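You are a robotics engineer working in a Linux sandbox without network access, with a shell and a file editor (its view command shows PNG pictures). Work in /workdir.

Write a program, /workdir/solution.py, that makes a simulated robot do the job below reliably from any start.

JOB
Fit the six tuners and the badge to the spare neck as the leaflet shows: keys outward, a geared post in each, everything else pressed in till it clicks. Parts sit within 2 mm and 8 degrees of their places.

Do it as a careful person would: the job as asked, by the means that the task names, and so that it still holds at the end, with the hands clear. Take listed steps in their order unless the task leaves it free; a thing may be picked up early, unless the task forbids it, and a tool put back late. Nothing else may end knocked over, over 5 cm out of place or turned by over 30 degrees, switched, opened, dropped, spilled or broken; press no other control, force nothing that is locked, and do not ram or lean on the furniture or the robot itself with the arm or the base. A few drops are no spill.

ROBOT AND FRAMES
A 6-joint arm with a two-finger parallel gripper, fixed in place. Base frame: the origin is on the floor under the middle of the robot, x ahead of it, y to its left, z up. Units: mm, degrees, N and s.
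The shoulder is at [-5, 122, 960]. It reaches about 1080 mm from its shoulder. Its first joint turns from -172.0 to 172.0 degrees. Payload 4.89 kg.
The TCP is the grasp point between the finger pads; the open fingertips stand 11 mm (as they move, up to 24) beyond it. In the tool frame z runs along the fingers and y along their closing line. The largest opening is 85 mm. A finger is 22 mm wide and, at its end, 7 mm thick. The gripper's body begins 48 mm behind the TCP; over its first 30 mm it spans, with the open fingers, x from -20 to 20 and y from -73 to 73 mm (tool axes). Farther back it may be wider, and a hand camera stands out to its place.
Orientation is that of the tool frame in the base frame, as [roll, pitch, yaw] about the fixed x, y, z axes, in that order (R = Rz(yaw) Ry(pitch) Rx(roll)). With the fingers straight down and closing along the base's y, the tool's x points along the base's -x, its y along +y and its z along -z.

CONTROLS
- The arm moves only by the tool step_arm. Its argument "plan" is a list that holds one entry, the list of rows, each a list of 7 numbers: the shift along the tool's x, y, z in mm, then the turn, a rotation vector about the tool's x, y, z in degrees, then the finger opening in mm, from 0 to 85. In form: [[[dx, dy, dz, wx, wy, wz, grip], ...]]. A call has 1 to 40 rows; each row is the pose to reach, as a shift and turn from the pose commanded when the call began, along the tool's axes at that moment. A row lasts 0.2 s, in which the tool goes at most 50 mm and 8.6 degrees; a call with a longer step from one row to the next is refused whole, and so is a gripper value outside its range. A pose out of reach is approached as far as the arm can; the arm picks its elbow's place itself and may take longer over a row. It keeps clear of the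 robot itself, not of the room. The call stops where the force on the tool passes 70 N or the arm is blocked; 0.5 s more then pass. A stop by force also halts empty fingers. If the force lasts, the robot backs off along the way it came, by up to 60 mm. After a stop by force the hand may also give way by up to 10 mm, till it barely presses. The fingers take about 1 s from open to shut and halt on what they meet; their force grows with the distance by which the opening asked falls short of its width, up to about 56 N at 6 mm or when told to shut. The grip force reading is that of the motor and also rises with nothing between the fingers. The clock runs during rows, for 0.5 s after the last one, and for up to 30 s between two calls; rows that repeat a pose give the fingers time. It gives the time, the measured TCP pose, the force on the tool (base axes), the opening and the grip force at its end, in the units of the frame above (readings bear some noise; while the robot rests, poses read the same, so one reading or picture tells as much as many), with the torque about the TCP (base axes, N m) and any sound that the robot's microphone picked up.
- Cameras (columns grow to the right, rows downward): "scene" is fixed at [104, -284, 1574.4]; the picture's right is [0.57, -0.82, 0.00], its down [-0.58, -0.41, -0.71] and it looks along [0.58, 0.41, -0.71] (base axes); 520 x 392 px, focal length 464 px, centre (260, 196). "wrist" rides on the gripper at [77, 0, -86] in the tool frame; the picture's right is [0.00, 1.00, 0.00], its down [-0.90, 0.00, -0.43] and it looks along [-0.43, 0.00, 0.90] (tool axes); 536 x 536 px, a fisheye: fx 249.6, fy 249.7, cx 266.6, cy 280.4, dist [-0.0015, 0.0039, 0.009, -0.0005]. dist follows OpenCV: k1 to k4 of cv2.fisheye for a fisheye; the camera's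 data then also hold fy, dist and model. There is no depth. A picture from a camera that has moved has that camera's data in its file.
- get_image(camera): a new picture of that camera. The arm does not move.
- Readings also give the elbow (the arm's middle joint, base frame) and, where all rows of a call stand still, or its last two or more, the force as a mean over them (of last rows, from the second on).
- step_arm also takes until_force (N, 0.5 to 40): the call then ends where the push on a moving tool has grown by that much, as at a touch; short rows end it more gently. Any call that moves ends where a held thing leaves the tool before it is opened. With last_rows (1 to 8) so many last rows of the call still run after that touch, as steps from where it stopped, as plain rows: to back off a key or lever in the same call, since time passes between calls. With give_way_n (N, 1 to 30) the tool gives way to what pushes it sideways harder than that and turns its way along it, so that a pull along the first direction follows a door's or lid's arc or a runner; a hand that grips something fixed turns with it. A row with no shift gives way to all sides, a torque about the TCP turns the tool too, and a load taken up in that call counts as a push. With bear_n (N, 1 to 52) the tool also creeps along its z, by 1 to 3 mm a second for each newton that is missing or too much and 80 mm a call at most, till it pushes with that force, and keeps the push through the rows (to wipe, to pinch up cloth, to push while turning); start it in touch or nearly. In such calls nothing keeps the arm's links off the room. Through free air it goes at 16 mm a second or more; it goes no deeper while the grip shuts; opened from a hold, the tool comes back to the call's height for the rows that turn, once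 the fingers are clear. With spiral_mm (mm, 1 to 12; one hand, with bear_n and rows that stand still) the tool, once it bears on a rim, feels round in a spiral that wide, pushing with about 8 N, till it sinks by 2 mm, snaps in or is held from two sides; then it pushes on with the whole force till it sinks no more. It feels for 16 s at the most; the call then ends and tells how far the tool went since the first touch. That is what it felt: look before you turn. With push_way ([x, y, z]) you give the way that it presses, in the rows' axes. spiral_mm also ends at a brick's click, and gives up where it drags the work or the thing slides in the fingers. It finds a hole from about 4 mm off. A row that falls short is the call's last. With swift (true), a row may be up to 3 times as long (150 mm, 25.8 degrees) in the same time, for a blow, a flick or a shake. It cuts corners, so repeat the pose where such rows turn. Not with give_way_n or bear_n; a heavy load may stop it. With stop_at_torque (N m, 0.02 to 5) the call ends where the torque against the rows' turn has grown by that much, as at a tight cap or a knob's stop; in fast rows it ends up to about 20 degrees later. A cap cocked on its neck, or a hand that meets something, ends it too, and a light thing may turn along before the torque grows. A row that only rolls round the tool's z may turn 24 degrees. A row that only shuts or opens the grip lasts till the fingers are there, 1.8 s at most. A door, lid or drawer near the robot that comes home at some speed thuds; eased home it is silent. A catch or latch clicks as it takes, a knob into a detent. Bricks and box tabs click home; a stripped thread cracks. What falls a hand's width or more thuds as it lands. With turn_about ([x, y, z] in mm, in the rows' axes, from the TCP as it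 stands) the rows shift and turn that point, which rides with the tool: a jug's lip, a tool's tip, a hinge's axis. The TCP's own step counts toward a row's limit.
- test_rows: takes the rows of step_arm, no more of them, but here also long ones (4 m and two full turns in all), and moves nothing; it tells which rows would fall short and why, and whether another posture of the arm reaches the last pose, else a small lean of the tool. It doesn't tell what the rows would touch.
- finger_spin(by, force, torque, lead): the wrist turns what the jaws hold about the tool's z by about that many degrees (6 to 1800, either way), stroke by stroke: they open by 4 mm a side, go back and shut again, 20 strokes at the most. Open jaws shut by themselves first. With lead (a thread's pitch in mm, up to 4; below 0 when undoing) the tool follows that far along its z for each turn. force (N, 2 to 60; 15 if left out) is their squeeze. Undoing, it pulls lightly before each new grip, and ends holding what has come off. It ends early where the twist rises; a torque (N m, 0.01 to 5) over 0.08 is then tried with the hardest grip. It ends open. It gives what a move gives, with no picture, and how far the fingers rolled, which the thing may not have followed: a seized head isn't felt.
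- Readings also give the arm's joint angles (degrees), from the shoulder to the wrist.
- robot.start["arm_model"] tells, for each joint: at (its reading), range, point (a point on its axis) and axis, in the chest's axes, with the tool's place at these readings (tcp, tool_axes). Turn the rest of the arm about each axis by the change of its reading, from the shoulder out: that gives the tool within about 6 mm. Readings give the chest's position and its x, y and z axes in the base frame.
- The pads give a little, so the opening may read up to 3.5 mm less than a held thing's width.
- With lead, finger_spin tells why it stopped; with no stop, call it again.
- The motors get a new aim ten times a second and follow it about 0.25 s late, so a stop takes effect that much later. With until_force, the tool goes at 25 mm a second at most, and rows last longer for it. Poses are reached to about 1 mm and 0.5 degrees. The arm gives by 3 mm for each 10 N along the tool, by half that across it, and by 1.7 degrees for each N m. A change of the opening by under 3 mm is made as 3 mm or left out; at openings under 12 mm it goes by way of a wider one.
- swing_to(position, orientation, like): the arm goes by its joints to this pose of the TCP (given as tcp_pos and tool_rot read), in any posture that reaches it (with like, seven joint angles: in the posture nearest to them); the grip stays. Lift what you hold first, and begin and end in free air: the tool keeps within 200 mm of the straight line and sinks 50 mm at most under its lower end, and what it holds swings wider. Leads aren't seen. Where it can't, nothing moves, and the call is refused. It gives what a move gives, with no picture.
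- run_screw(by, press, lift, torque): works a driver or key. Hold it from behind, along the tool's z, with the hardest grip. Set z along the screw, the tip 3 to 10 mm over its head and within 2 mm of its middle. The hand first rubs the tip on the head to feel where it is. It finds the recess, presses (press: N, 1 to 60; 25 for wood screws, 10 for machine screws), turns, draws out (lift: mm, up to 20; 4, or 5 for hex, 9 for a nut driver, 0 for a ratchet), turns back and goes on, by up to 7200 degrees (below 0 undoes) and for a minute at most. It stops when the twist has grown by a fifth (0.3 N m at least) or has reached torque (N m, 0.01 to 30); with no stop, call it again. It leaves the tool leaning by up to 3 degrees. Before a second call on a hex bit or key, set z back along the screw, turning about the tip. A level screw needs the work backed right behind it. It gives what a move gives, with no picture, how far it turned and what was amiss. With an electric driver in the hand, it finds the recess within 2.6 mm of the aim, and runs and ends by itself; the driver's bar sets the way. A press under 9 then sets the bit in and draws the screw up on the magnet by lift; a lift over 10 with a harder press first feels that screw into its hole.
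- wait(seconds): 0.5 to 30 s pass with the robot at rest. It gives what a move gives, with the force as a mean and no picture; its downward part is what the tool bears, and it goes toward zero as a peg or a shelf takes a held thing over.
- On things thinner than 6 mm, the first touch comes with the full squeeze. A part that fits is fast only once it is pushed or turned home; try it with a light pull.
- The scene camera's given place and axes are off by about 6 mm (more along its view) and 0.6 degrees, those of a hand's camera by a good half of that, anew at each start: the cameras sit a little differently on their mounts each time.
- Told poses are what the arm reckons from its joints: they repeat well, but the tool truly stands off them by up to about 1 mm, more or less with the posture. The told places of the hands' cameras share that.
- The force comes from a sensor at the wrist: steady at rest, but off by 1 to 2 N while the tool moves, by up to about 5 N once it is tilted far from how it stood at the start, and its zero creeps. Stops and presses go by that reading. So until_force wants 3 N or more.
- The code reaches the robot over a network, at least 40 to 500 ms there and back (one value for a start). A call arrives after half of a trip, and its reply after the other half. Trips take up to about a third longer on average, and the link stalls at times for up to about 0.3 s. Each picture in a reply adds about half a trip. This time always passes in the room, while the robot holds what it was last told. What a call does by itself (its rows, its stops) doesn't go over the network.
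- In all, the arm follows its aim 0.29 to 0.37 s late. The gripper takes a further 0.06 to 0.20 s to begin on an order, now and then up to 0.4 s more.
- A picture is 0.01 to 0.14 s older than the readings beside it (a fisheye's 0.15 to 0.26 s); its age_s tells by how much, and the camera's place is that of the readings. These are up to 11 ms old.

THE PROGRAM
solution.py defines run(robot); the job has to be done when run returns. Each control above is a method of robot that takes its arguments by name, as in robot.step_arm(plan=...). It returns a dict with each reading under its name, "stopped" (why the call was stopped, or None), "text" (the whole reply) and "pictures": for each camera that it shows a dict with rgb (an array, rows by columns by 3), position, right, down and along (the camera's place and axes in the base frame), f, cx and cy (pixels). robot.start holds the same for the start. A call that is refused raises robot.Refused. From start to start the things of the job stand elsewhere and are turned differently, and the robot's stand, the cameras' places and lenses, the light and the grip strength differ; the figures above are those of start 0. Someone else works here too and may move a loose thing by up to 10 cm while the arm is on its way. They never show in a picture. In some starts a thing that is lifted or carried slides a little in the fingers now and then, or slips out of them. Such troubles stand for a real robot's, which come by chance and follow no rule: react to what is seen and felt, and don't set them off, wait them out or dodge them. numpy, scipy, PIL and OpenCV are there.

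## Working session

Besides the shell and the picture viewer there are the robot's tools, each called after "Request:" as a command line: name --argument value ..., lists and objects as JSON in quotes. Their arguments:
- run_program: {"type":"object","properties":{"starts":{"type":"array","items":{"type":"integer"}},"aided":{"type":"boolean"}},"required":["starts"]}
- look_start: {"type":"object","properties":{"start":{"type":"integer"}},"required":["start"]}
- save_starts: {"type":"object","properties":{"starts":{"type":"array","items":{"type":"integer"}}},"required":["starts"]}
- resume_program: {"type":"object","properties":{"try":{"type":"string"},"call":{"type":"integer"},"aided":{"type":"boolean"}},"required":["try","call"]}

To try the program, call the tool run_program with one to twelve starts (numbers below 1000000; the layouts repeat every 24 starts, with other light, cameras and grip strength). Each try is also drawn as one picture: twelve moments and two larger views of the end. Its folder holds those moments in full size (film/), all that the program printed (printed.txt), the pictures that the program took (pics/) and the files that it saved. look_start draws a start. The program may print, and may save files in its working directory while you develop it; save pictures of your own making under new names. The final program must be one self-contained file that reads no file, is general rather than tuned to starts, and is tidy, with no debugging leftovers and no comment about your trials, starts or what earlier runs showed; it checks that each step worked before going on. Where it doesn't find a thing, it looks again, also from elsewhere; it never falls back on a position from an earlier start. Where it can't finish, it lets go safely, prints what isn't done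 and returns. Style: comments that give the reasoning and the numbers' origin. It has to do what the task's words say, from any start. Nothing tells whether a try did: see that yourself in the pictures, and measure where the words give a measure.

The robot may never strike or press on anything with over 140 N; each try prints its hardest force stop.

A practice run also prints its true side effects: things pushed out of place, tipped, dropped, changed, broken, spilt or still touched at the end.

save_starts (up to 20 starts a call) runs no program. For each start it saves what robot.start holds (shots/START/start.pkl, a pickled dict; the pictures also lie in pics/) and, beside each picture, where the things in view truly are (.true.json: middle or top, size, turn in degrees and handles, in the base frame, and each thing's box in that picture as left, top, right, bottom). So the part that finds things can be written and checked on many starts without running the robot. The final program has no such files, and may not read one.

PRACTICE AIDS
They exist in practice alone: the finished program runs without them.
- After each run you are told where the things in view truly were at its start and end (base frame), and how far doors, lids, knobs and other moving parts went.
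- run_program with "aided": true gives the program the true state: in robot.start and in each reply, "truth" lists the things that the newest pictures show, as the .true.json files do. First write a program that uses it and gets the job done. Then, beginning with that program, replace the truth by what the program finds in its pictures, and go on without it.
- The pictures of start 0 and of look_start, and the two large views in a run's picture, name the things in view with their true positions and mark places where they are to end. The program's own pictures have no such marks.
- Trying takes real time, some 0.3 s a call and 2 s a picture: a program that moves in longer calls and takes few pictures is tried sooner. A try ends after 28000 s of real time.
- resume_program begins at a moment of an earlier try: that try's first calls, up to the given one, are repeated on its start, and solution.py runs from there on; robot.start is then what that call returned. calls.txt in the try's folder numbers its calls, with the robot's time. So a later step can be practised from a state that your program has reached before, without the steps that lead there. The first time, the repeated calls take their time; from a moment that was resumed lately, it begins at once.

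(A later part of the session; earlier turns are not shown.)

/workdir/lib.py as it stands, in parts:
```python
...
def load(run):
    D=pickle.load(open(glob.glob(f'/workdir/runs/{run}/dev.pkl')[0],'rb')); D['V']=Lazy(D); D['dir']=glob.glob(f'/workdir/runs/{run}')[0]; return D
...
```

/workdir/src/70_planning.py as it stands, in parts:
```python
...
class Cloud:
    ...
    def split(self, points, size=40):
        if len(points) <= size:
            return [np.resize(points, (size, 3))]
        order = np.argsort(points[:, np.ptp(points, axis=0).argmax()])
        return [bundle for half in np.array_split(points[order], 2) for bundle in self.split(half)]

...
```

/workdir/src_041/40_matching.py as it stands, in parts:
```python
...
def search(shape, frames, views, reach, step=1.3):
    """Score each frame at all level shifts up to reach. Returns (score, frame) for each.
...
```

```bash
cd /workdir; cat dev_pop.py; cat lib.py
```

```text
# ======== DEV experiment
def run(robot):
    np.set_printoptions(precision=1, suppress=True)
    arm = Arm.__new__(Arm); arm.robot = robot; arm.reading = robot.start; arm.aim = arm.tool; arm.opening = 0.0; arm.clicks = 0
    def tr():
        r = robot.get_image(camera='wrist')
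        for t in r.get('truth') or []:
            if np.linalg.norm(np.subtract(t['centre'], arm.tool[:3, 3])[:2]) < 30 and 'tuner' in t['name']: print('   truth', {k: v for k, v in t.items() if k != 'box'})
    def say(n): d = arm.reading; print(n, d['time_s'], d['tcp_pos'], d['force'], d['stopped'], [l for l in d['text'].splitlines() if l.startswith('heard')])
    home = arm.tool; say('start')
    def up(n):
        arm.send([shifted(arm.aim, EZ * z) for z in (10, 20, 30, 30)]); say(n)
    up('up'); print(arm.reading['text']); up('up'); tr()
    for k in range(3):
        arm.send([shifted(home, EZ * 8)] * 3 if abs(arm.tool[2, 3] - home[2, 3]) < 50 else [shifted(home, EZ * 30), shifted(home, EZ * 8), shifted(home, EZ * 8)]); say('over')
        arm.send([shifted(home, EZ * z) for z in (6, 4, 2, 0)], until_force=5); say('touch')
        arm.send([arm.aim] * 10, bear_n=52, push_way=[0, 0, 1]); say('press')
        up('up'); tr()
import glob,pickle,time,json,sys
for _f in sorted(glob.glob('/workdir/src/*.py')): exec(compile(open(_f).read(),_f,'exec'))
np.set_printoptions(precision=1,suppress=True,linewidth=170)
def mont(ims,fn,nc):
    ims=list(ims)
    while len(ims)%nc: ims.append(ims[0]*0)
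    cv2.imwrite(fn,np.ascontiguousarray(np.vstack([np.hstack(ims[i:i+nc]) for i in range(0,len(ims),nc)])[...,::-1]))
def label(im,t):
    im=np.ascontiguousarray(im); cv2.putText(im,str(t),(4,16),0,.5,(0,0,0),3); cv2.putText(im,str(t),(4,16),0,.5,(255,255,255),1); return im
def plane(v,F,a,b,res,grid=None):
    """picture on the xy plane of frame F; columns: a range along x, rows: b range along y"""
    G=lattice(np.arange(*b,res),np.arange(*a,res),[0])[:,[1,0,2]].reshape(len(np.arange(*b,res)),-1,3)
    im=sample(v.rgb,v.project(carry(F,G)))
    if grid:
        for x in np.arange(np.ceil(a[0]/grid)*grid,a[1],grid): im[::3,int((x-a[0])/res)]=(0,255,0) if x==0 else 255
        for y in np.arange(np.ceil(b[0]/grid)*grid,b[1],grid): im[int((y-b[0])/res),::3]=(0,255,0) if y==0 else 255
    return im
def survey(s,kinds=('sur','cal','high')):
    M,F,fn=pickle.load(open('/workdir/MF.pkl','rb'))[s]; L=pickle.load(open('/workdir/'+fn,'rb'))
    tr={}
    for x in L:
        for t in x[4] or []: tr[(t['name'],tuple(np.round(np.array(t['centre'])/6)))]=t
    T=[]
    for t in tr.values():
        if not any(u['name']==t['name'] and np.linalg.norm(np.subtract(u['centre'],t['centre']))<5 for u in T): T.append(t)
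    return F,[View(p,T_@M,T_,w) for n,p,T_,w,_ in L if n in kinds],T
def mosaic(V,F,a,b,z,res,grid=None,power=6):
    G=lattice(np.arange(*b,res),np.arange(*a,res),[z])[:,[1,0,2]].reshape(len(np.arange(*b,res)),-1,3); X=carry(F,G); S=0;W=1e-30
    for v in V:
        uv=v.project(X); w=sample(v.usable,uv)*(100/np.linalg.norm(X-v.eye,axis=2))**power; S=S+w[...,None]*sample(v.rgb,uv); W=W+w
    im=np.uint8(255*(S/W[...,None]/255)**.7)
    if grid:
        for x in np.arange(np.ceil(a[0]/grid)*grid,a[1],grid): im[::4,int((x-a[0])/res)]=(0,255,0) if x==0 else 255
        for y in np.arange(np.ceil(b[0]/grid)*grid,b[1],grid): im[int((y-b[0])/res),::4]=(0,255,0) if y==0 else 255
    return im
def crop(v,X,mm=45,sz=240,things=(),gamma=.7):
    uv=v.project(X); h=mm*250/np.linalg.norm(v.eye-X); k=sz/(2*h)
    im=cv2.warpAffine(np.uint8(255*(v.rgb/255)**gamma),np.array([[k,0,sz/2-k*uv[0]],[0,k,sz/2-k*uv[1]]]),(sz,sz),flags=cv2.INTER_CUBIC)
    for t in things:
        for q in (v.project(carry(t.frame,t.shape.outline(carry(inverse(t.frame),v.eye))[0]))-uv)*k+sz/2: cv2.circle(im,(int(round(q[0])),int(round(q[1]))),0,(0,255,255),-1)
    return im
def bench(s):
    F,V,T=survey(s,('sur','cal')); B=Bench(shifted(F,[0,0,-49])); B.fixtures={sh:Thing(sh,f) for sh,f in zip(B.USUAL,pickle.load(open('/workdir/FX.pkl','rb'))[s])}
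    B.loose=[Thing(KINDS[k],f,c) for k,f,c in pickle.load(open(f'/tmp/loose{s}.pkl','rb'))]
    return B,V,T
class Lazy:
    def __init__(s,D): s.D=D; s.c={}
    def __len__(s): return len(s.D['pics'])
    def __getitem__(s,i):
        if isinstance(i,slice): return [s[k] for k in range(*i.indices(len(s)))]
        if i not in s.c:
            p,T,w,_=s.D['pics'][i]; p=dict(p,rgb=cv2.imread(f"{s.D['dir']}/w{i:03d}.png")[...,::-1]); s.c[i]=View(p,T@s.D['mount'],T,w)
        return s.c[i]
def load(run):
    D=pickle.load(open(glob.glob(f'/workdir/runs/{run}/dev.pkl')[0],'rb')); D['V']=Lazy(D); D['dir']=glob.glob(f'/workdir/runs/{run}')[0]; return D
def heldpics(D,sel=None,sz=200,over=True):
    ims=[]
    for i,k,a,b in D['held']:
        if sel is None or sel(i,KINDS[k]):
            v=D['V'][i]; t=Thing(KINDS[k],v.tool@b); ims.append(label(crop(v,t.middle,32 if k<3 else 22,sz,[t] if over else []),i))
    return ims
def bench_of(D):
    B=Bench(D['neck']); B.fixtures={list(B.USUAL)[k]:Thing(list(B.USUAL)[k],f) for k,f in D['fixtures']}; return B
def show(B,x):
    f=inverse(B.frame)@x.frame
    return f"<{x.shape.name} {carry(f,x.shape.middle)} tilt {angle(f[:3,2],EZ):.0f} key {np.degrees(np.arctan2(f[1,1],f[0,1])):.0f} s{x.score:.2f}>"
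class FakeRobot:
    def __init__(s,n): s.start=pickle.load(open(f'/workdir/shots/{n}/start.pkl','rb'))
def job_of(n,B):
    arm=Arm(FakeRobot(n)); J=Job(arm,B.frame); J.bench.fixtures,J.bench.loose=B.fixtures,B.loose; return J
```

```bash
cd /workdir && grep -l "heard: .*pop" runs/*/dev.log | while read f; do echo "== $f"; grep -n "heard: .*pop" $f | cut -c1-190; done; ls runs/041_start320; head -c 1500 runs/041_start320/calls.txt
```

```text
== runs/014_start3/dev.log
57: 504     send#202 t470.3 {} @[-21.9   7.2  79. ] off [ 0.   0.  -0.1] tilt 2 F [-0.11, 0.04, 0.29] w 26.7 ['heard: pop'] 
== runs/015_start32/dev.log
147:1295     send#461 t1215.2 {} @[-21.3   8.9  77.9] off [ 0.4 -1.1 -1.2] tilt 14 F [1.15, -0.1, -0.52] w 27.0 ['heard: pop'] 
== runs/015_start34/dev.log
25: 319     send#121 t289.8 {} @[ 22.  -35.1  79.2] off [ 0.   0.  -0.1] tilt 12 F [0.86, -0.38, 0.11] w 26.4 ['heard: pop'] 
104: 974     send#336 t920.5 {} @[-22.2 -44.3  90.9] off [ -2.3   0.1 -26.7] tilt 0 F [0.24, -0.81, -0.88] w 0.0 ['heard: pop'] 
149:1314     send#450 t1251.7 {} @[-21.7  44.5  90.8] off [ -0.1  -0.  -26.7] tilt 0 F [0.28, -0.84, -0.78] w 0.0 ['heard: pop'] 
== runs/019_start80/dev.log
59: 601     send#206 t518.0 {} @[-22.3 -43.8  95.6] off [  0.1   0.7 -21.7] tilt 0 F [-0.31, -0.01, -0.18] w 0.0 ['heard: pop'] 
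125:1079    send#402 t1020.5 {'bear_n': 10, 'spiral_mm': 3} @[ 21.3 -44.3  83.7] off [-0.7  1.4 -3.3] tilt 1 F [0.0, 0.57, 7.93] w 22.3 ['heard: pop'] it sank and bears again, or is held fro
== runs/019_start81/dev.log
157:1266    send#479 t1269.1 {'bear_n': 10, 'spiral_mm': 3} @[-21.3   3.4  83.2] off [-0.9 -1.3 -3.4] tilt 1 F [-0.56, 0.35, 7.58] w 22.4 ['heard: pop'] it sank and bears again, or is held f
== runs/019_start90/dev.log
32: 438     send#145 t341.4 {} @[ 21.6 -43.8  92.6] off [ -0.1   0.5 -24.6] tilt 0 F [-0.01, -0.06, -0.46] w 0.0 ['heard: pop'] 
86: 840     send#294 t753.9 {} @[-20.9  53.5  78.6] off [-0.1  0.1 -0.1] tilt 4 F [-0.08, -0.08, -0.25] w 27.7 ['heard: pop'] 
== runs/019_start91/dev.log
67: 640     send#225 t568.9 {} @[-22.2  -0.2  92.8] off [ -2.7   0.1 -24.8] tilt 0 F [-0.26, -0.81, -0.26] w 0.0 ['heard: pop'] 
== runs/024_start108/dev.log
58: 836     send#214 t636.8 {} @[-21.7 -44.4  90.5] off [  0.5  -0.4 -26.5] tilt 0 F [0.19, -0.11, 0.69] w 0.0 ['heard: pop'] 
== runs/024_start114/dev.log
63: 889     send#241 t745.5 {} @[-22.  -44.4  94. ] off [ -0.2   0.3 -23.3] tilt 0 F [-0.48, 0.05, -0.67] w 0.0 ['heard: pop'] 
== runs/024_start115/dev.log
51: 688     send#186 t483.9 {} @[-21.6 -38.8  80.1] off [ 0.   0.2 -0.5] tilt 22 F [-0.6, 0.91, 0.54] w 27.5 ['heard: pop'] 
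143:1390    send#437 t1184.5 {'bear_n': 10, 'spiral_mm': 3} @[21.6 43.6 84.7] off [-0.6 -0.3 -3.2] tilt 0 F [-1.55, 1.46, 7.13] w 22.4 ['heard: pop'] it sank and bears again, or is held from
== runs/029_start134/dev.log
39: 691     send#145 t361.6 {} @[22.2 44.7 90.8] off [  0.3   0.1 -26.9] tilt 0 F [-0.24, -0.11, -0.46] w 0.0 ['heard: pop'] 
== runs/029_start139/dev.log
125:1712    send#401 t1086.7 {'bear_n': 10, 'spiral_mm': 3} @[20.3  4.2 84.2] off [-0.8  0.3 -2.9] tilt 1 F [-1.14, 0.83, 7.4] w 22.4 ['heard: pop'] it sank and bears again, or is held from 
== runs/029_start149/dev.log
57: 940     send#192 t532.2 {} @[-22.1  -0.1  93.9] off [ -2.9   0.3 -23.5] tilt 0 F [-0.2, 0.24, -0.67] w 0.0 ['heard: pop'] 
== runs/029_start174/dev.log
36: 644     send#137 t353.2 {} @[21.4  3.5 78.9] off [0. 0. 0.] tilt 16 F [-0.23, -0.85, -0.37] w 26.4 ['heard: pop'] 
== runs/030_start200/dev.log
64:1986     send#218 t781.3 {} @[-21.3   7.4  77.9] off [ 0.   0.1 -0.1] tilt 1 F [-0.01, 0.04, -0.35] w 27.2 ['heard: pop'] 
== runs/030_start202/dev.log
173:3063    send#543 t1894.4 {'bear_n': 10, 'spiral_mm': 3} @[-22.5  47.6  83.4] off [-0.6  0.5 -3.3] tilt 1 F [-0.13, 0.76, 7.32] w 21.7 ['heard: pop'] it sank and bears again, or is held f
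== runs/030_start205/dev.log
56:1866     send#196 t661.3 {} @[-22.4  -0.   91.8] off [ -2.2  -2.1 -25.8] tilt 0 F [-0.47, -0.14, 0.01] w 0.0 ['heard: pop'] 
== runs/030_start208/dev.log
56:1810     send#199 t644.4 {} @[-21.9   9.   77.9] off [ 0.   0.1 -0.1] tilt 1 F [-0.5, -0.07, 0.48] w 26.8 ['heard: pop'] 
== runs/030_start209/dev.log
77:2053     send#241 t824.1 {} @[-22.4   0.5  91.6] off [ -1.1   0.1 -26. ] tilt 0 F [-0.12, 1.29, 0.46] w 0.0 ['heard: pop'] 
== runs/031_start203/dev.log
104:2036    send#318 t855.9 {'bear_n': 10, 'spiral_mm': 3} @[-18.2  -3.7  88.3] off [ -1.    1.2 -27. ] tilt 1 F [-0.1, 0.55, 5.9] w 12.2 ['heard: pop'] it sank and bears again, or is held f
== runs/031_start204/dev.log
86:2195     send#295 t1009.5 {} @[-22.6 -44.   90.7] off [ -0.1   0.3 -26.9] tilt 0 F [0.14, 0.03, 0.49] w 0.0 ['heard: pop'] 
== runs/031_start212/dev.log
104:2380     send#341 t1135.5 {} @[-21.2   8.2  78.4] off [0. 0. 0.] tilt 1 F [-1.16, 0.89, 0.05] w 27.6 ['heard: pop'] 
== runs/031_start213/dev.log
142:2533    send#438 t1182.2 {'bear_n': 10, 'spiral_mm': 3} @[-23.  -43.8  84.7] off [-1.2  0.6 -3.2] tilt 1 F [-1.46, 1.69, 9.03] w 22.5 ['heard: pop'] it sank and bears again, or is held f
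== runs/031_start215/dev.log
43:1130     send#154 t421.0 {} @[20.8 51.3 78.4] off [-0.1  0.1 -0.1] tilt 2 F [-0.04, 0.23, 0.31] w 27.5 ['heard: pop'] 
60:1323     send#192 t522.2 {} @[-21.5 -44.4  94. ] off [ -0.7  -0.2 -23.5] tilt 0 F [-0.35, 0.14, -0.04] w 0.0 ['heard: pop'] 
89:1778    send#271 t757.3 {'until_force': 5} @[ 21.4 -40.3  91.6] off [ 0.3  0.4 -0.2] tilt 1 F [-0.2, 0.1, -0.1] w 12.5 ['heard: pop'] 
== runs/031_start216/dev.log
45:1019     send#161 t439.3 {} @[-20.8 -36.4  79. ] off [ 0.1  0.1 -0.1] tilt 1 F [-0.82, 0.21, 0.59] w 27.6 ['heard: pop'] 
140:2249    send#412 t1152.1 {'bear_n': 10, 'spiral_mm': 3} @[20.9 43.7 84. ] off [-1.6 -0.3 -3.5] tilt 1 F [-1.16, 0.63, 8.91] w 22.3 ['heard: pop'] it sank and bears again, or is held from
== runs/031_start217/dev.log
180:2985    send#577 t1527.0 {'until_force': 20} @[ -9.8 -69.7 104.2] off [-0.5 -0.1 -0.2] tilt 0 F [-0.1, 0.2, -0.7] w 23.2 ['heard: pop'] 
== runs/031_start218/dev.log
165:2574    send#466 t1227.1 {'bear_n': 10, 'spiral_mm': 3} @[-22.8   4.1  84. ] off [-0.6  0.2 -2.8] tilt 1 F [-1.37, 0.57, 7.58] w 21.6 ['heard: pop'] it sank and bears again, or is held f
== runs/036_start219/dev.log
44:1174    send#167 t424.8 {} @[17.9 51.9 92.7] off [ -3.5  -0.  -16.9] tilt 1 F [0.65, 0.06, 0.23] w 26.8 ['heard: pop'] 
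== runs/036_start221/dev.log
52:1338     send#175 t473.9 {} @[-21.9 -44.3  95. ] off [ -0.9  -0.  -22.6] tilt 0 F [0.64, 1.06, -0.5] w 0.0 ['heard: pop'] 
== runs/036_start222/dev.log
38:1201     send#150 t421.2 {} @[21.6  0.3 90.2] off [ -1.5   0.1 -26.9] tilt 0 F [-1.11, 0.2, -0.55] w 0.0 ['heard: pop'] 
81:2047     send#281 t855.6 {} @[-22.1 -44.5  91.4] off [ -2.7   0.1 -25.8] tilt 1 F [-0.28, -0.29, -0.31] w 0.0 ['heard: pop'] 
110:2496     send#360 t1108.9 {} @[-22.1  44.1  90.3] off [ -2.8  -0.2 -26.7] tilt 0 F [-0.1, 0.45, -0.09] w 0.0 ['heard: pop'] 
195:3445    send#606 t1815.4 {'bear_n': 10, 'spiral_mm': 3} @[-21.4   3.6  82.3] off [-0.1  0.2 -3.4] tilt 1 F [-0.42, 0.86, 7.28] w 22.6 ['heard: pop'] it sank and bears again, or is held f
== runs/036_start227/dev.log
137:2489    send#406 t1096.3 {'bear_n': 10, 'spiral_mm': 3} @[20.7  3.7 83.7] off [-0.5  0.4 -3.1] tilt 1 F [-0.38, -0.21, 6.92] w 22.3 ['heard: pop'] it sank and bears again, or is held fro
== runs/036_start230/dev.log
165:2762    send#483 t1274.3 {'bear_n': 10, 'spiral_mm': 3} @[-22.8  48.   83.6] off [-1.   0.4 -3.3] tilt 1 F [-0.15, 0.55, 8.64] w 21.6 ['heard: pop'] it sank and bears again, or is held f
== runs/036_start233/dev.log
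65:1590     send#229 t617.3 {} @[-21.8  -0.4  92.2] off [ -0.6  -0.9 -25.2] tilt 0 F [0.31, 0.63, 0.14] w 0.0 ['heard: pop'] 
== runs/037_start220/dev.log
70:1175     send#223 t615.2 {} @[-22.1 -44.2  93. ] off [ -2.    0.5 -24.7] tilt 0 F [-0.1, 0.22, 0.12] w 0.0 ['heard: pop'] 
== runs/037_start241/dev.log
62:1036     send#213 t570.5 {} @[-21.2   7.1  81.3] off [ 0.   0.1 -0.2] tilt 10 F [-0.23, -0.82, 0.83] w 27.4 ['heard: pop'] 
167:2413    send#520 t1430.3 {'bear_n': 10, 'spiral_mm': 3} @[-22.6 -39.8  84.2] off [-1.3  1.3 -3.6] tilt 0 F [-1.05, -0.72, 8.36] w 21.5 ['heard: pop'] it sank and bears again, or is held 
== runs/037_start247/dev.log
34: 825     send#163 t416.2 {} @[ 21.3 -37.6  78.5] off [0. 0. 0.] tilt 0 F [0.31, -0.19, -0.02] w 27.5 ['heard: pop'] 
== runs/042_start278/dev.log
58:1196     send#204 t526.0 {} @[-22.    0.   93.5] off [ -0.6   0.1 -24.3] tilt 0 F [0.46, 0.89, -0.73] w 0.0 ['heard: pop'] 
164:2393    send#498 t1338.6 {} @[-19.6  48.4 102.2] off [-0.2 -0.1 -0.5] tilt 1 F [0.6, 0.1, -0.7] w 21.7 ['heard: pop'] 
== runs/042_start283/dev.log
137:2189     send#432 t1223.1 {} @[21.  47.5 82.9] off [-0.3  0.1  0.9] tilt 1 F [0.24, -0.39, 0.66] w 30.8 ['heard: pop'] 
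calls.txt
film
film.png
pics
printed.txt
solution.py
1 3.5 s step_arm
2 3.5 s get_image
3 6.1 s step_arm
4 6.1 s get_image
5 8.9 s step_arm
6 9.0 s get_image
7 10.8 s step_arm
8 10.9 s get_image
9 13.7 s step_arm
10 13.8 s get_image
11 18.3 s step_arm
12 18.4 s get_image
13 23.0 s step_arm
14 23.1 s get_image
15 25.9 s step_arm
16 26.0 s get_image
17 27.8 s step_arm
18 27.9 s get_image
19 30.5 s step_arm
20 30.5 s get_image
21 35.4 s step_arm
22 35.4 s get_image
23 37.3 s step_arm
24 37.4 s get_image
25 39.2 s step_arm
26 39.2 s get_image
27 41.1 s step_arm
28 41.2 s get_image
29 43.0 s step_arm
30 43.1 s get_image
31 44.9 s step_arm
32 45.0 s get_image
33 46.8 s step_arm
34 46.8 s get_image
35 48.6 s step_arm
36 48.7 s get_image
37 50.5 s step_arm
38 50.6 s get_image
39 52.4 s step_arm
40 52.5 s get_image
41 54.3 s step_arm
42 54.4 s get_image
43 56.2 s step_arm
44 56.3 s get_image
45 58.1 s step_arm
46 58.2 s get_image
47 60.0 s step_arm
48 60.1 s get_image
49 62.5 s step_arm
50 62.6 s get_image
51 64.4 s step_arm
52 64.5 s get_image
53 66.3 s step_arm
54 66.3 s get_image
55 68.2 s step_arm
56 68.3 s get_image
57 70.1 s step_arm
58 70.2 s get_image
59 72.0 s step_arm
60 72.1 s get_image
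61 73.9 s step_arm
62 73.9 s get_image
63 87.6 s step_arm
64 87.7 s get_image
65 90.4 s step_arm
66 90.5 s get_image
67 126.0 s step_arm
68 126.1 s get_image
69 129.9 s step_arm
70 130.1 s get_image
71 133.9 s step_arm
72 134.0 s get_image
73 142.9 s step_arm
74 146.7 s step_arm
75 148.3 s step_arm
76 148.4 s get_image
77 152.7 s step_arm
78 1
```

```bash
cd /workdir && cat > t_pop.py <<'E'
import re,glob,sys
for f in sorted(glob.glob('runs/*/dev.log')):
    L=open(f).read().splitlines()
    kind=None
    for i,l in enumerate(L):
        m=re.search(r'>fit_one (\w+)',l)
        if m: kind=m.group(1)
        if re.search(r'heard: .*pop',l) and kind in sys.argv[1:]:
            print('==',f.split('/')[1],kind, [x for x in L if '!go_over' in x], sum('>tamp' in x for x in L[[j for j,x in enumerate(L) if '>go_over' in x][0]:]) if any('>go_over' in x for x in L) else '-')
            j=i-2
            while j<len(L) and j<i+9 and (j<=i or '>fit_one' not in L[j]):
                if 'send#' in L[j] or 'let_go' in L[j]:
                    x=re.sub(r' +',' ',L[j]).replace("the force on the tool changed by as much as w","touch").replace("it sank and bears again, or is held from two","sank").replace("'until_force'","uf").replace("'bear_n'","bear").replace("'spiral_mm'","sp")
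                    print('   ',x.strip().split(' ',1)[-1][:170])
                j+=1
E
python t_pop.py cap post badge
```

```text
== 019_start80 cap [] 1
    send#401 t1013.6 {uf: 5} @[ 22.8 -44.8 87. ] off [ 0.5 -0.3 3.9] tilt 0 F [0.6, -0.1, 1.1] w 22.3 [] touch
    send#402 t1020.5 {bear: 10, sp: 3} @[ 21.3 -44.3 83.7] off [-0.7 1.4 -3.3] tilt 1 F [0.0, 0.57, 7.93] w 22.3 ['heard: pop'] sank
    send#403 t1022.2 {bear: 30} @[ 22.1 -44.5 79.8] off [ 0.5 -0.7 -3.9] tilt 1 F [-1.95, 2.01, 19.55] w 22.3 ['heard: snap']
    <let_go <cap [ 22.3 -43.8 59.6] tilt 1 key 120 s0.73>
== 019_start81 cap [] 0
    send#478 t1261.7 {uf: 5} @[-20.4 4.7 86.6] off [0.5 0.5 4.7] tilt 0 F [-0.4, 0.7, 0.5] w 22.4 [] touch
    send#479 t1269.1 {bear: 10, sp: 3} @[-21.3 3.4 83.2] off [-0.9 -1.3 -3.4] tilt 1 F [-0.56, 0.35, 7.58] w 22.4 ['heard: pop'] sank
    send#480 t1271.0 {bear: 30} @[-21.1 4.1 81.1] off [ 0.2 0.7 -2.1] tilt 1 F [-5.26, 1.75, 20.96] w 22.4 ['heard: snap']
    send#481 t1273.5 {} @[-21.1 4.1 81.1] off [0. 0. 0.] tilt 1 F [-0.47, 0.44, 0.28] w 31.4 ['heard: snap']
    <let_go <cap [-22. 0. 62.1] tilt 1 key 45 s0.61>
== 024_start115 cap [] 0
    send#436 t1176.9 {uf: 5} @[22.2 43.9 87.9] off [ 0.2 -0. 4.4] tilt 0 F [-0.8, 0.6, -0.3] w 22.4 [] touch
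    send#437 t1184.5 {bear: 10, sp: 3} @[21.6 43.6 84.7] off [-0.6 -0.3 -3.2] tilt 0 F [-1.55, 1.46, 7.13] w 22.4 ['heard: pop'] sank
    send#438 t1186.4 {bear: 30} @[21.5 43.7 83.6] off [-0.1 0.1 -1.1] tilt 1 F [-5.39, 1.34, 21.21] w 22.4 ['heard: snap, snap']
    <let_go <cap [21.7 44. 63. ] tilt 1 key 75 s0.29>
== 029_start139 cap [] 0
    send#400 t1080.8 {uf: 5} @[21.1 3.9 87.1] off [0.1 0.1 3.7] tilt 0 F [-0.3, 1.0, 0.8] w 22.4 [] touch
    send#401 t1086.7 {bear: 10, sp: 3} @[20.3 4.2 84.2] off [-0.8 0.3 -2.9] tilt 1 F [-1.14, 0.83, 7.4] w 22.4 ['heard: pop'] sank
    send#402 t1088.5 {bear: 30} @[20.7 4.3 82.8] off [ 0.4 0.1 -1.4] tilt 1 F [-4.46, -0.45, 22.16] w 22.4 ['heard: snap, snap']
    <let_go <cap [22. 0.4 62.3] tilt 1 key 74 s0.72>
== 030_start202 cap [] 0
    send#542 t1887.0 {uf: 5} @[-21.9 47.1 86.7] off [ 0.1 -0.4 3.8] tilt 0 F [-0.1, 0.4, -0.2] w 21.7 [] touch
    send#543 t1894.4 {bear: 10, sp: 3} @[-22.5 47.6 83.4] off [-0.6 0.5 -3.3] tilt 1 F [-0.13, 0.76, 7.32] w 21.7 ['heard: pop'] sank
    send#544 t1896.7 {bear: 30} @[-22.1 47.5 81.3] off [ 0.4 -0.1 -2.1] tilt 1 F [-4.5, -1.06, 21.26] w 21.7 ['heard: snap, snap']
    <let_go <cap [-21.7 44.1 61.3] tilt 1 key 74 s0.70>
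== 031_start203 post [] 0
    send#317 t848.1 {uf: 5} @[-17.2 -4.9 115.3] off [-0.6 0.5 23. ] tilt 0 F [0.8, 0.1, 0.1] w 12.5 [] touch
    send#318 t855.9 {bear: 10, sp: 3} @[-18.2 -3.7 88.3] off [ -1. 1.2 -27. ] tilt 1 F [-0.1, 0.55, 5.9] w 12.2 ['heard: pop'] sank
    send#319 t857.4 {} @[-18.2 -3.9 88.4] off [ 0. -0.2 0.1] tilt 1 F [0.72, 0.26, 0.01] w 22.0 ['heard: snap']
    <let_go <post [-23. 1.2 47.6] tilt 1 key -135 s0.50>
== 031_start213 cap [] 0
    send#437 t1174.4 {uf: 5} @[-21.8 -44.4 87.9] off [ 0.2 -0.4 4.6] tilt 0 F [-1.2, 1.0, 1.7] w 22.5 [] touch
    send#438 t1182.2 {bear: 10, sp: 3} @[-23. -43.8 84.7] off [-1.2 0.6 -3.2] tilt 1 F [-1.46, 1.69, 9.03] w 22.5 ['heard: pop'] sank
    send#439 t1183.9 {bear: 30} @[-22.6 -43.6 82.8] off [ 0.4 0.2 -1.9] tilt 1 F [-3.9, 0.59, 22.41] w 22.0 ['heard: snap']
    send#440 t1186.3 {} @[-22.6 -43.6 82.3] off [ 0. 0. -0.5] tilt 1 F [-0.39, 0.43, 1.19] w 30.8 ['heard: snap']
    <let_go <cap [-22.1 -43.8 62.4] tilt 1 key 45 s0.52>
== 031_start215 post [] 0
    send#271 t757.3 {uf: 5} @[ 21.4 -40.3 91.6] off [ 0.3 0.4 -0.2] tilt 1 F [-0.2, 0.1, -0.1] w 12.5 ['heard: pop']
    <let_go <post [ 22.3 -43.8 51.6] tilt 0 key 165 s0.49>
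== 031_start216 cap [] 0
    send#411 t1143.5 {uf: 5} @[22.5 44. 87.5] off [0.4 0.4 4.5] tilt 0 F [-0.5, -0.2, 1.4] w 22.3 [] touch
    send#412 t1152.1 {bear: 10, sp: 3} @[20.9 43.7 84. ] off [-1.6 -0.3 -3.5] tilt 1 F [-1.16, 0.63, 8.91] w 22.3 ['heard: pop'] sank
    send#413 t1154.0 {bear: 30} @[21.4 43.6 82.4] off [ 0.5 -0.1 -1.6] tilt 1 F [-5.06, 0.1, 21.83] w 22.3 ['heard: snap, snap']
    <let_go <cap [21.5 44.3 62.3] tilt 1 key 75 s0.57>
== 031_start217 cap [] -
    send#577 t1527.0 {uf: 20} @[ -9.8 -69.7 104.2] off [-0.5 -0.1 -0.2] tilt 0 F [-0.1, 0.2, -0.7] w 23.2 ['heard: pop']
    send#581 t1537.4 {uf: 5} @[-25.9 50.7 90.6] off [-0.1 0. 5. ] tilt 0 F [-0.6, -0.2, -0.3] w 23.2 [] touch
    send#582 t1542.0 {bear: 10, sp: 3} @[-27.4 49.8 84.6] off [-1.5 -0.9 -6. ] tilt 1 F [-1.79, 0.38, 6.52] w 23.2 [] sank
    send#583 t1543.8 {bear: 30} @[-27.4 50.2 83.2] off [ 0. 0.4 -1.4] tilt 1 F [-6.01, -1.45, 22.45] w 23.2 []
    <let_go <cap [-23.4 43.4 60.6] tilt 1 key -75 s0.45>
== 031_start218 cap [] 0
    send#465 t1221.4 {uf: 5} @[-22.2 3.9 86.8] off [-0.1 -0.2 3.6] tilt 0 F [-0.5, 0.4, -0.2] w 21.6 [] touch
    send#466 t1227.1 {bear: 10, sp: 3} @[-22.8 4.1 84. ] off [-0.6 0.2 -2.8] tilt 1 F [-1.37, 0.57, 7.58] w 21.6 ['heard: pop'] sank
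    send#467 t1228.7 {bear: 30} @[-22.3 4.2 83.5] off [ 0.5 0.1 -0.5] tilt 1 F [-4.01, -0.58, 22.61] w 21.6 []
    <let_go <cap [-21.8 0.1 63.2] tilt 1 key 59 s0.51>
    send#474 t1240.5 {bear: 52} @[-21.9 -0.3 91.1] off [ 0.3 0. -1.2] tilt 0 F [-10.86, -1.01, 41.94] w 0.0 []
    send#475 t1242.2 {} @[-22.3 -0.4 96.4] off [ -0.3 -0.1 -24.7] tilt 0 F [-1.05, 0.27, -0.17] w 0.0 ['heard: snap, snap']
== 036_start222 cap [] 0
    send#605 t1809.0 {uf: 5} @[-21.3 3.4 85.7] off [-0.3 -0.1 4.5] tilt 0 F [-0.3, 0.7, -0.3] w 22.6 [] touch
    send#606 t1815.4 {bear: 10, sp: 3} @[-21.4 3.6 82.3] off [-0.1 0.2 -3.4] tilt 1 F [-0.42, 0.86, 7.28] w 22.6 ['heard: pop'] sank
    send#607 t1817.4 {bear: 30} @[-21.5 3.9 78.6] off [-0.1 0.3 -3.7] tilt 1 F [-3.28, -0.15, 19.67] w 22.6 ['heard: snap']
    send#608 t1819.8 {} @[-21.5 3.9 78.6] off [0. 0. 0.] tilt 1 F [0.13, 0.66, -0.03] w 31.8 ['heard: snap']
    <let_go <cap [-22.1 0.5 60.3] tilt 1 key 104 s0.61>
== 036_start227 cap [] 0
    send#405 t1090.3 {uf: 5} @[21.2 3.3 86.8] off [0. 0.1 4. ] tilt 0 F [0.5, 0.2, 0.0] w 22.3 [] touch
    send#406 t1096.3 {bear: 10, sp: 3} @[20.7 3.7 83.7] off [-0.5 0.4 -3.1] tilt 1 F [-0.38, -0.21, 6.92] w 22.3 ['heard: pop'] sank
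    send#407 t1098.1 {bear: 30} @[20.8 3.8 81.2] off [ 0.1 0.1 -2.5] tilt 2 F [-3.2, -2.33, 21.34] w 22.3 ['heard: snap, snap']
    <let_go <cap [22.1 0.5 61.4] tilt 1 key 134 s0.71>
== 036_start230 cap [] 0
    send#482 t1266.6 {uf: 5} @[-21.8 47.6 86.9] off [ 0.2 -0.6 4.2] tilt 0 F [0.1, 0.2, 1.4] w 21.6 [] touch
    send#483 t1274.3 {bear: 10, sp: 3} @[-22.8 48. 83.6] off [-1. 0.4 -3.3] tilt 1 F [-0.15, 0.55, 8.64] w 21.6 ['heard: pop'] sank
    send#484 t1276.0 {bear: 30} @[-22.2 48.1 82.4] off [ 0.6 0.1 -1.2] tilt 1 F [-4.48, -0.36, 22.33] w 21.6 ['heard: snap, snap']
    <let_go <cap [-22. 44. 62.6] tilt 1 key 74 s0.59>
== 037_start241 cap [] 0
    send#519 t1419.0 {uf: 5} @[-21.3 -41.1 87.8] off [ 0.8 -0.6 4.2] tilt 1 F [-0.4, -0.9, 0.9] w 21.5 [] touch
    send#520 t1430.3 {bear: 10, sp: 3} @[-22.6 -39.8 84.2] off [-1.3 1.3 -3.6] tilt 0 F [-1.05, -0.72, 8.36] w 21.5 ['heard: pop'] sank
    send#521 t1432.2 {bear: 30} @[-22.1 -39.6 82.6] off [ 0.5 0.2 -1.6] tilt 1 F [-3.47, -3.46, 21.91] w 21.5 ['heard: snap']
    send#522 t1434.7 {} @[-22.1 -39.6 82.6] off [0. 0. 0.] tilt 1 F [-0.8, -0.93, 0.76] w 30.7 ['heard: snap']
    <let_go <cap [-21.9 -43.3 62. ] tilt 1 key 73 s0.70>
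== 042_start278 cap [] -
    send#496 t1330.4 {uf: 5} @[-19.9 48.3 85.9] off [ 0.9 -0.3 4. ] tilt 0 F [0.5, 0.4, 1.1] w 21.7 [] touch
    send#497 t1337.0 {bear: 10, sp: 3} @[-19.4 48.5 85.4] off [ 0.5 0.2 -0.5] tilt 1 F [-1.26, 0.43, 8.49] w 21.7 [] sank
    send#498 t1338.6 {} @[-19.6 48.4 102.2] off [-0.2 -0.1 -0.5] tilt 1 F [0.6, 0.1, -0.7] w 21.7 ['heard: pop']
    send#501 t1342.1 {uf: 5} @[-20.8 48.9 95.7] off [-0. 0.1 13.8] tilt 0 F [0.4, 0.3, 1.0] w 21.7 [] touch
    <let_go <cap [-145.2 447.1 7.3] tilt 6 key 75 s0.51>
== 042_start283 cap ["2740  !go_over Setback('a part has come loose and does not click again')"] 14
    send#431 t1220.5 {bear: 30} @[21.3 47.4 82. ] off [ 0.5 0.2 -0.3] tilt 1 F [-5.06, -1.42, 22.08] w 21.6 []
    send#432 t1223.1 {} @[21. 47.5 82.9] off [-0.3 0.1 0.9] tilt 1 F [0.24, -0.39, 0.66] w 30.8 ['heard: pop']
    <let_go <cap [22.5 44. 63.3] tilt 1 key 90 s0.63>
    send#438 t1233.1 {uf: 5} @[21.7 43.9 92.3] off [-0.3 -0.2 1.2] tilt 0 F [0.0, 0.2, 0.4] w 0.0 [] touch
    send#439 t1236.0 {bear: 52} @[21.9 44.1 91. ] off [ 0.2 0.2 -1.3] tilt 1 F [-11.02, -1.78, 39.93] w 0.0 []
    send#440 t1238.0 {} @[21.8 44. 95.7] off [ 0.3 0.1 -25.3] tilt 0 F [0.06, -0.46, 0.17] w 0.0 ['heard: snap']
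```

```bash
cd /workdir && cat > t_tz.py <<'E'
import pickle,sys,numpy as np
D=pickle.load(open(f'runs/{sys.argv[1]}/dev.pkl','rb')); N=np.linalg.inv(D['neck'])
x,y=float(sys.argv[2]),float(sys.argv[3]); last={}
for i,(p,T,w,tr) in enumerate(D['pics']):
    for t in tr or []:
        c=(N@np.r_[t['centre'],1])[:3]
        if np.hypot(c[0]-x,c[1]-y)<24 and c[2]>30 and 'neck' not in t['name']:
            s=str({k:v for k,v in t.items() if k not in('box',)})
            if last.get(t['name'])!=s: print(i,np.round(c,1),s[:260])
            last[t['name']]=s
E
python t_tz.py 042_start283 30 44
```

```text
54 [39.  41.6 89.6] {'name': 'treble tuner', 'centre': [754.0, 241.0, 830.0], 'size': [38.0, 52.0, 25.0], 'yaw': -91.0, 'tilt': 1, 'foot_top_z': [817.0, 843.0]}
55 [39.  40.6 52.6] {'name': 'treble tuner', 'centre': [754.0, 240.0, 793.0], 'size': [38.0, 52.0, 25.0], 'yaw': -90.0, 'tilt': 2, 'foot_top_z': [779.0, 806.0]}
56 [39.  41.6 51.6] {'name': 'treble tuner', 'centre': [754.0, 241.0, 792.0], 'size': [38.0, 52.0, 25.0], 'yaw': -90.0, 'tilt': 0, 'foot_top_z': [779.0, 804.0]}
87 [23.  44.5 99.6] {'name': 'geared post', 'centre': [738.0, 244.0, 840.0], 'size': [13.0, 13.0, 45.0], 'yaw': -101.0, 'tilt': 1, 'foot_top_z': [817.0, 863.0]}
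88 [22.  44.5 40.6] {'name': 'geared post', 'centre': [737.0, 244.0, 781.0], 'size': [13.0, 13.0, 45.0], 'yaw': -113.0, 'tilt': 0, 'foot_top_z': [759.0, 804.0]}
122 [22.  44.5 41.6] {'name': 'geared post', 'centre': [737.0, 244.0, 782.0], 'size': [13.0, 13.0, 45.0], 'yaw': -114.0, 'tilt': 0, 'foot_top_z': [760.0, 805.0]}
122 [39.  40.6 52.6] {'name': 'treble tuner', 'centre': [754.0, 240.0, 793.0], 'size': [38.0, 52.0, 25.0], 'yaw': -90.0, 'tilt': 0, 'foot_top_z': [780.0, 805.0]}
123 [22.  44.5 41.6] {'name': 'geared post', 'centre': [737.0, 244.0, 782.0], 'size': [13.0, 13.0, 45.0], 'yaw': -113.0, 'tilt': 0, 'foot_top_z': [760.0, 805.0]}
123 [39.  41.6 52.6] {'name': 'treble tuner', 'centre': [754.0, 241.0, 793.0], 'size': [38.0, 52.0, 25.0], 'yaw': -90.0, 'tilt': 0, 'foot_top_z': [780.0, 805.0]}
```

```bash
cd /workdir && sed -n 428,450p runs/042_start283/calls.txt; cat src/25_things.py | sed -n 1,114p; cat mkres.py
```

```text
428 1214.8 s step_arm
429 1215.0 s get_image
430 1218.7 s step_arm
431 1220.5 s step_arm
432 1223.1 s step_arm
433 1225.2 s step_arm
434 1227.3 s step_arm
435 1227.4 s get_image
436 1229.5 s step_arm
437 1230.8 s step_arm
438 1233.1 s step_arm
439 1236.0 s step_arm
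440 1238.0 s step_arm
441 1240.1 s step_arm
442 1245.2 s step_arm
443 1247.7 s step_arm
444 1250.1 s step_arm
445 1250.3 s get_image
446 1254.4 s step_arm
447 1254.5 s get_image
448 1258.5 s step_arm
449 1258.7 s get_image
450 1275.6 s step_arm


# ---------------------------------------------------------------- the things of the job
# All sizes were measured in close pictures from several sides.

class Kind(Shape):
    """A kind of part. Its z is the axis it is fitted along; z = 0 is the face that rests on its seat.

    Its first solid is the round wall by which it is fitted, the second its stem, if it has one. lead is how far
    it travels inside its seat. ups tells which of its directions points up in each way it can lie on a level face,
    right side up first. Only a keyed part has a right way round.
    """

    def __init__(self, name, solids, marks, lead, ups, keyed=False):
        super().__init__(solids, marks)
        self.name, self.wall, self.lead = name, solids[0], lead
        self.pivot = EZ * (self.wall.low + self.wall.high) / 2
        self.ups, self.keyed = unit(ups), keyed
        # A part that leans on something may have any direction up. These are about 20 degrees apart.
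        # Without a stem, its outline is the same either way up.
        tilts = np.array([22, 44, 66, 114, 136, 158][:3 * len(solids)])
        self.leaning = spread(100) if keyed else turn(EY * tilts[:, None]) @ EZ
        self.all_ups = np.vstack([self.ups, self.leaning])
        self.spins = SPINS[:1] if keyed else SPINS  # the turns that leave it looking the same

    def lying(self, up):
        """Its frames all the way round with this direction up, on z = 0, the middle over the origin."""
        # 7.5 degrees move no point of a part by more than twice the blur of an edge.
        yaws = np.arange(0, 360, 7.5 if self.keyed or abs(up[2]) < 0.999 else 360)
        axes = turn(EZ * yaws[:, None]) @ swing(up, EZ)
        places = -axes @ self.middle
        places[:, 2] = -(self.hull @ up).min()
        return pose(places, axes)


KEY = [(3.9, 25.5), (10.8, 33.3), (6.85, 42.9)]  # half width, y


def tuner(name, side):
    """The key points along y. A bass tuner (side 1) has its barrel at -x and its locating tab at +x."""
    barrel = pose((-11.5 * side, 0, 5), turn(-90 * EX))
    key = [(x - 11.5 * side, y) for x, y in mirrored(KEY)]
    solids = [rod(9.1, 0, 14.7), rod(4.8, -9.7, 0), Solid(4, -6.5, 17.4, barrel), Solid(2, 17.4, 25.5, barrel),
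              Solid(key, 2.25, 7.75), rod(3.6, 0, 2.5, 12.1 * side, -4), rod(1.3, -4, 0, 12.1 * side, -4)]
    # The faces of its convex hull on which it balances.
    ups = np.array([(0.72, 0.13, 0.68), (0.33, -0.14, 0.93), (0.07, -0.27, 0.96), (-0.69, -0.35, 0.64),
                    (0.98, 0.17, 0), (0.73, 0.18, -0.66), (-0.88, -0.34, -0.33), (0.03, -0.18, -0.98)]) * (side, 1, 1)
    return Kind(name, solids, [ring(6.8, 14.7)], 10, ups, keyed=True)


TREBLE, BASS = tuner("treble tuner", -1), tuner("bass tuner", 1)
POST = Kind("post", [rod(6.5, 0, 9), rod(3, -36, 0)], [], 36, [EZ, (1, 0, 0.09), -EZ])
CAP = Kind("cap", [rod(11.2, -5, 3)], [ring(9.2, -5)], 5, [EZ, -EZ, EX])
BADGE = Kind("badge", [rod(11, 0, 6.3), rod(5.8, -6.7, 0)], [ring(7.3, 6.6)], 7, [EZ, (0.79, 0, 0.61), -EZ, EX])
KINDS = TREBLE, BASS, POST, CAP, BADGE  # in the leaflet's order
DISCS = CAP, BADGE

# The neck's frame: on the bench, under the middle of the six bores, x away from the robot, y to the heel.
HEAD_TOP = 49
BORES = lattice([22, -22], [-44.1, 0, 44.1], [HEAD_TOP])
BADGE_HOLE = np.array([0, -83.1, HEAD_TOP])
NECK_OUTLINE = [(0, -108), (25, -100), (43, -84), (39, 0), (41, 66), (22, 95), (28, 535)]  # half width, y
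HEAD_HOLES = Shape([], [ring(4.7, z, x, y) for x, y, z in BORES] + [ring(6, HEAD_TOP, *BADGE_HOLE[:2])]
                   + [ring(1.55, z, x - 4 * np.sign(x), y + 12) for x, y, z in BORES],
                   spacing=1.3, unseen=[box((-40, 40), (-90, 60), (40, 48))])
# The head on its prop, the half-round back, and the two clamps that hold it off the bench.
NECK = Shape([Solid(mirrored(NECK_OUTLINE[:6]), 33, HEAD_TOP), box((-20, 20), (-105, -70), (0, 34))]
             + [leaning_profile([(z, x * half) for x, z in mirrored([(1, 18), (1, 32), (0.8, 41), (0.45, 47)])], *ys)
                for half, ys in ((24, (80, 210)), (25.5, (210, 330)), (27, (330, 440)), (29, (440, 537)))]
             + [solid for y in (150, 420) for solid in
                (box((-45, 45), (y - 18, y + 18), (0, 20)), box((-44, 44), (y - 10, y + 10), (45, 53)),
                 rod(4.5, 0, 56, -36, y), rod(4.5, 0, 56, 36, y))], spacing=4.0)


class Holder(Shape):
    """A loose wooden holder; sockets tells where each kind of part may stand in it."""

    def __init__(self, solids, marks, sockets, unseen=()):
        super().__init__(solids, marks, 3.0, unseen)
        self.sockets = sockets


TRAY_HOLES = lattice([0], np.arange(-125, 126, 50), [20])
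RACK_ROW = np.arange(-107.5, 108, 43)
TRAY = Holder([box((-48, 48), (-155, 155), (0, 20))], [ring(4.75, z, x, y) for x, y, z in TRAY_HOLES],
              {TREBLE: TRAY_HOLES, BASS: TRAY_HOLES})
RACK = Holder([box((-130, 130), (7, 48), (0, 40)), box((-130, 130), (-48, 7), (0, 11))],
              [ring(3.3, 40, x, 28) for x in RACK_ROW],
              {POST: lattice(RACK_ROW, [28], [40]), CAP: lattice(RACK_ROW, [-24.5], [24])},
              [rod(5, 11, 24, x, -24.5) for x in RACK_ROW])
BLOCK = Holder([box((-22.5, 22.5), (-22.5, 22.5), (0, 14))], [ring(6, 14)], {BADGE: np.array([[0.0, 0, 14]])})
# The leaflet is an A3 tent card. It is found by its foot, the only part that every view shows.
LEAFLET = Shape([], [Stroke((0, -211, 0), (0, 211, 0))] + [Stroke((0, y, 0), (28, y, 60)) for y in (-211, 211)],
                4.0, [leaning_profile([(0, 0), (272, 127), (0, 218)], -211, 211)])
# What the hand must stay out of: the bench itself, the drum sampler with its leads and its sign
# beside the neck's tip, the walls behind and to the left, and the cupboard in that corner.
EDGE = -268
BENCH_TOP = box((EDGE, 425), (-1000, 690), (-40, 0))
SURROUNDINGS = Shape([
    box((-42, 104), (-700, -422), (0, 80)),
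    leaning_profile([(-40, 128), (76, 124), (345, 280), (338, 312), (-40, 312)], -700, -271),
    box((440, 600), (-1000, 900), (-700, 1500)), box((-1500, 600), (685, 900), (-700, 1500)),
    box((-1500, -415), (490, 900), (-700, 1500))], spacing=60.0)


def seats(kind):
    """Where the parts of a kind belong, in the neck's frame. The keys point outward."""
    if kind is BADGE:
        return [pose(BADGE_HOLE)]
    if kind.keyed:
        side = 1 if kind is TREBLE else -1
        return [flat_pose(*bore, -90 * side) for bore in BORES if bore[0] * side > 0]
    # A post's gear lies on the cup's floor, a cap on its rim.
    return [pose(bore + EZ * (5.7 if kind is POST else 14.9)) for bore in BORES]
from lib import *
run,counts,clicks=sys.argv[1],eval(sys.argv[2]),int(sys.argv[3])
D=load(run)
open('dev_res.py','w').write(f'''
def _run(robot):
    arm=Arm(robot); arm.mount=np.array({D['mount'].tolist()}); F=np.array({D['neck'].tolist()})
    job=Job(arm,F); B=job.bench
    B.fixtures={{list(B.USUAL)[k]:Thing(list(B.USUAL)[k],np.array(f),0.6) for k,f in {[(k,f.tolist()) for k,f in D['fixtures']]}}}
    B.fitted=[Thing(k,F@s,.3) for k,n in zip(KINDS,{counts}) for s in seats(k)[:n]]; arm.clicks={clicks}
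    try:
        for kind in KINDS:
            while B.vacant(kind): job.fit_one(kind)
        job.go_over(); print('All fitted')
    finally: job.withdraw()
''')
```

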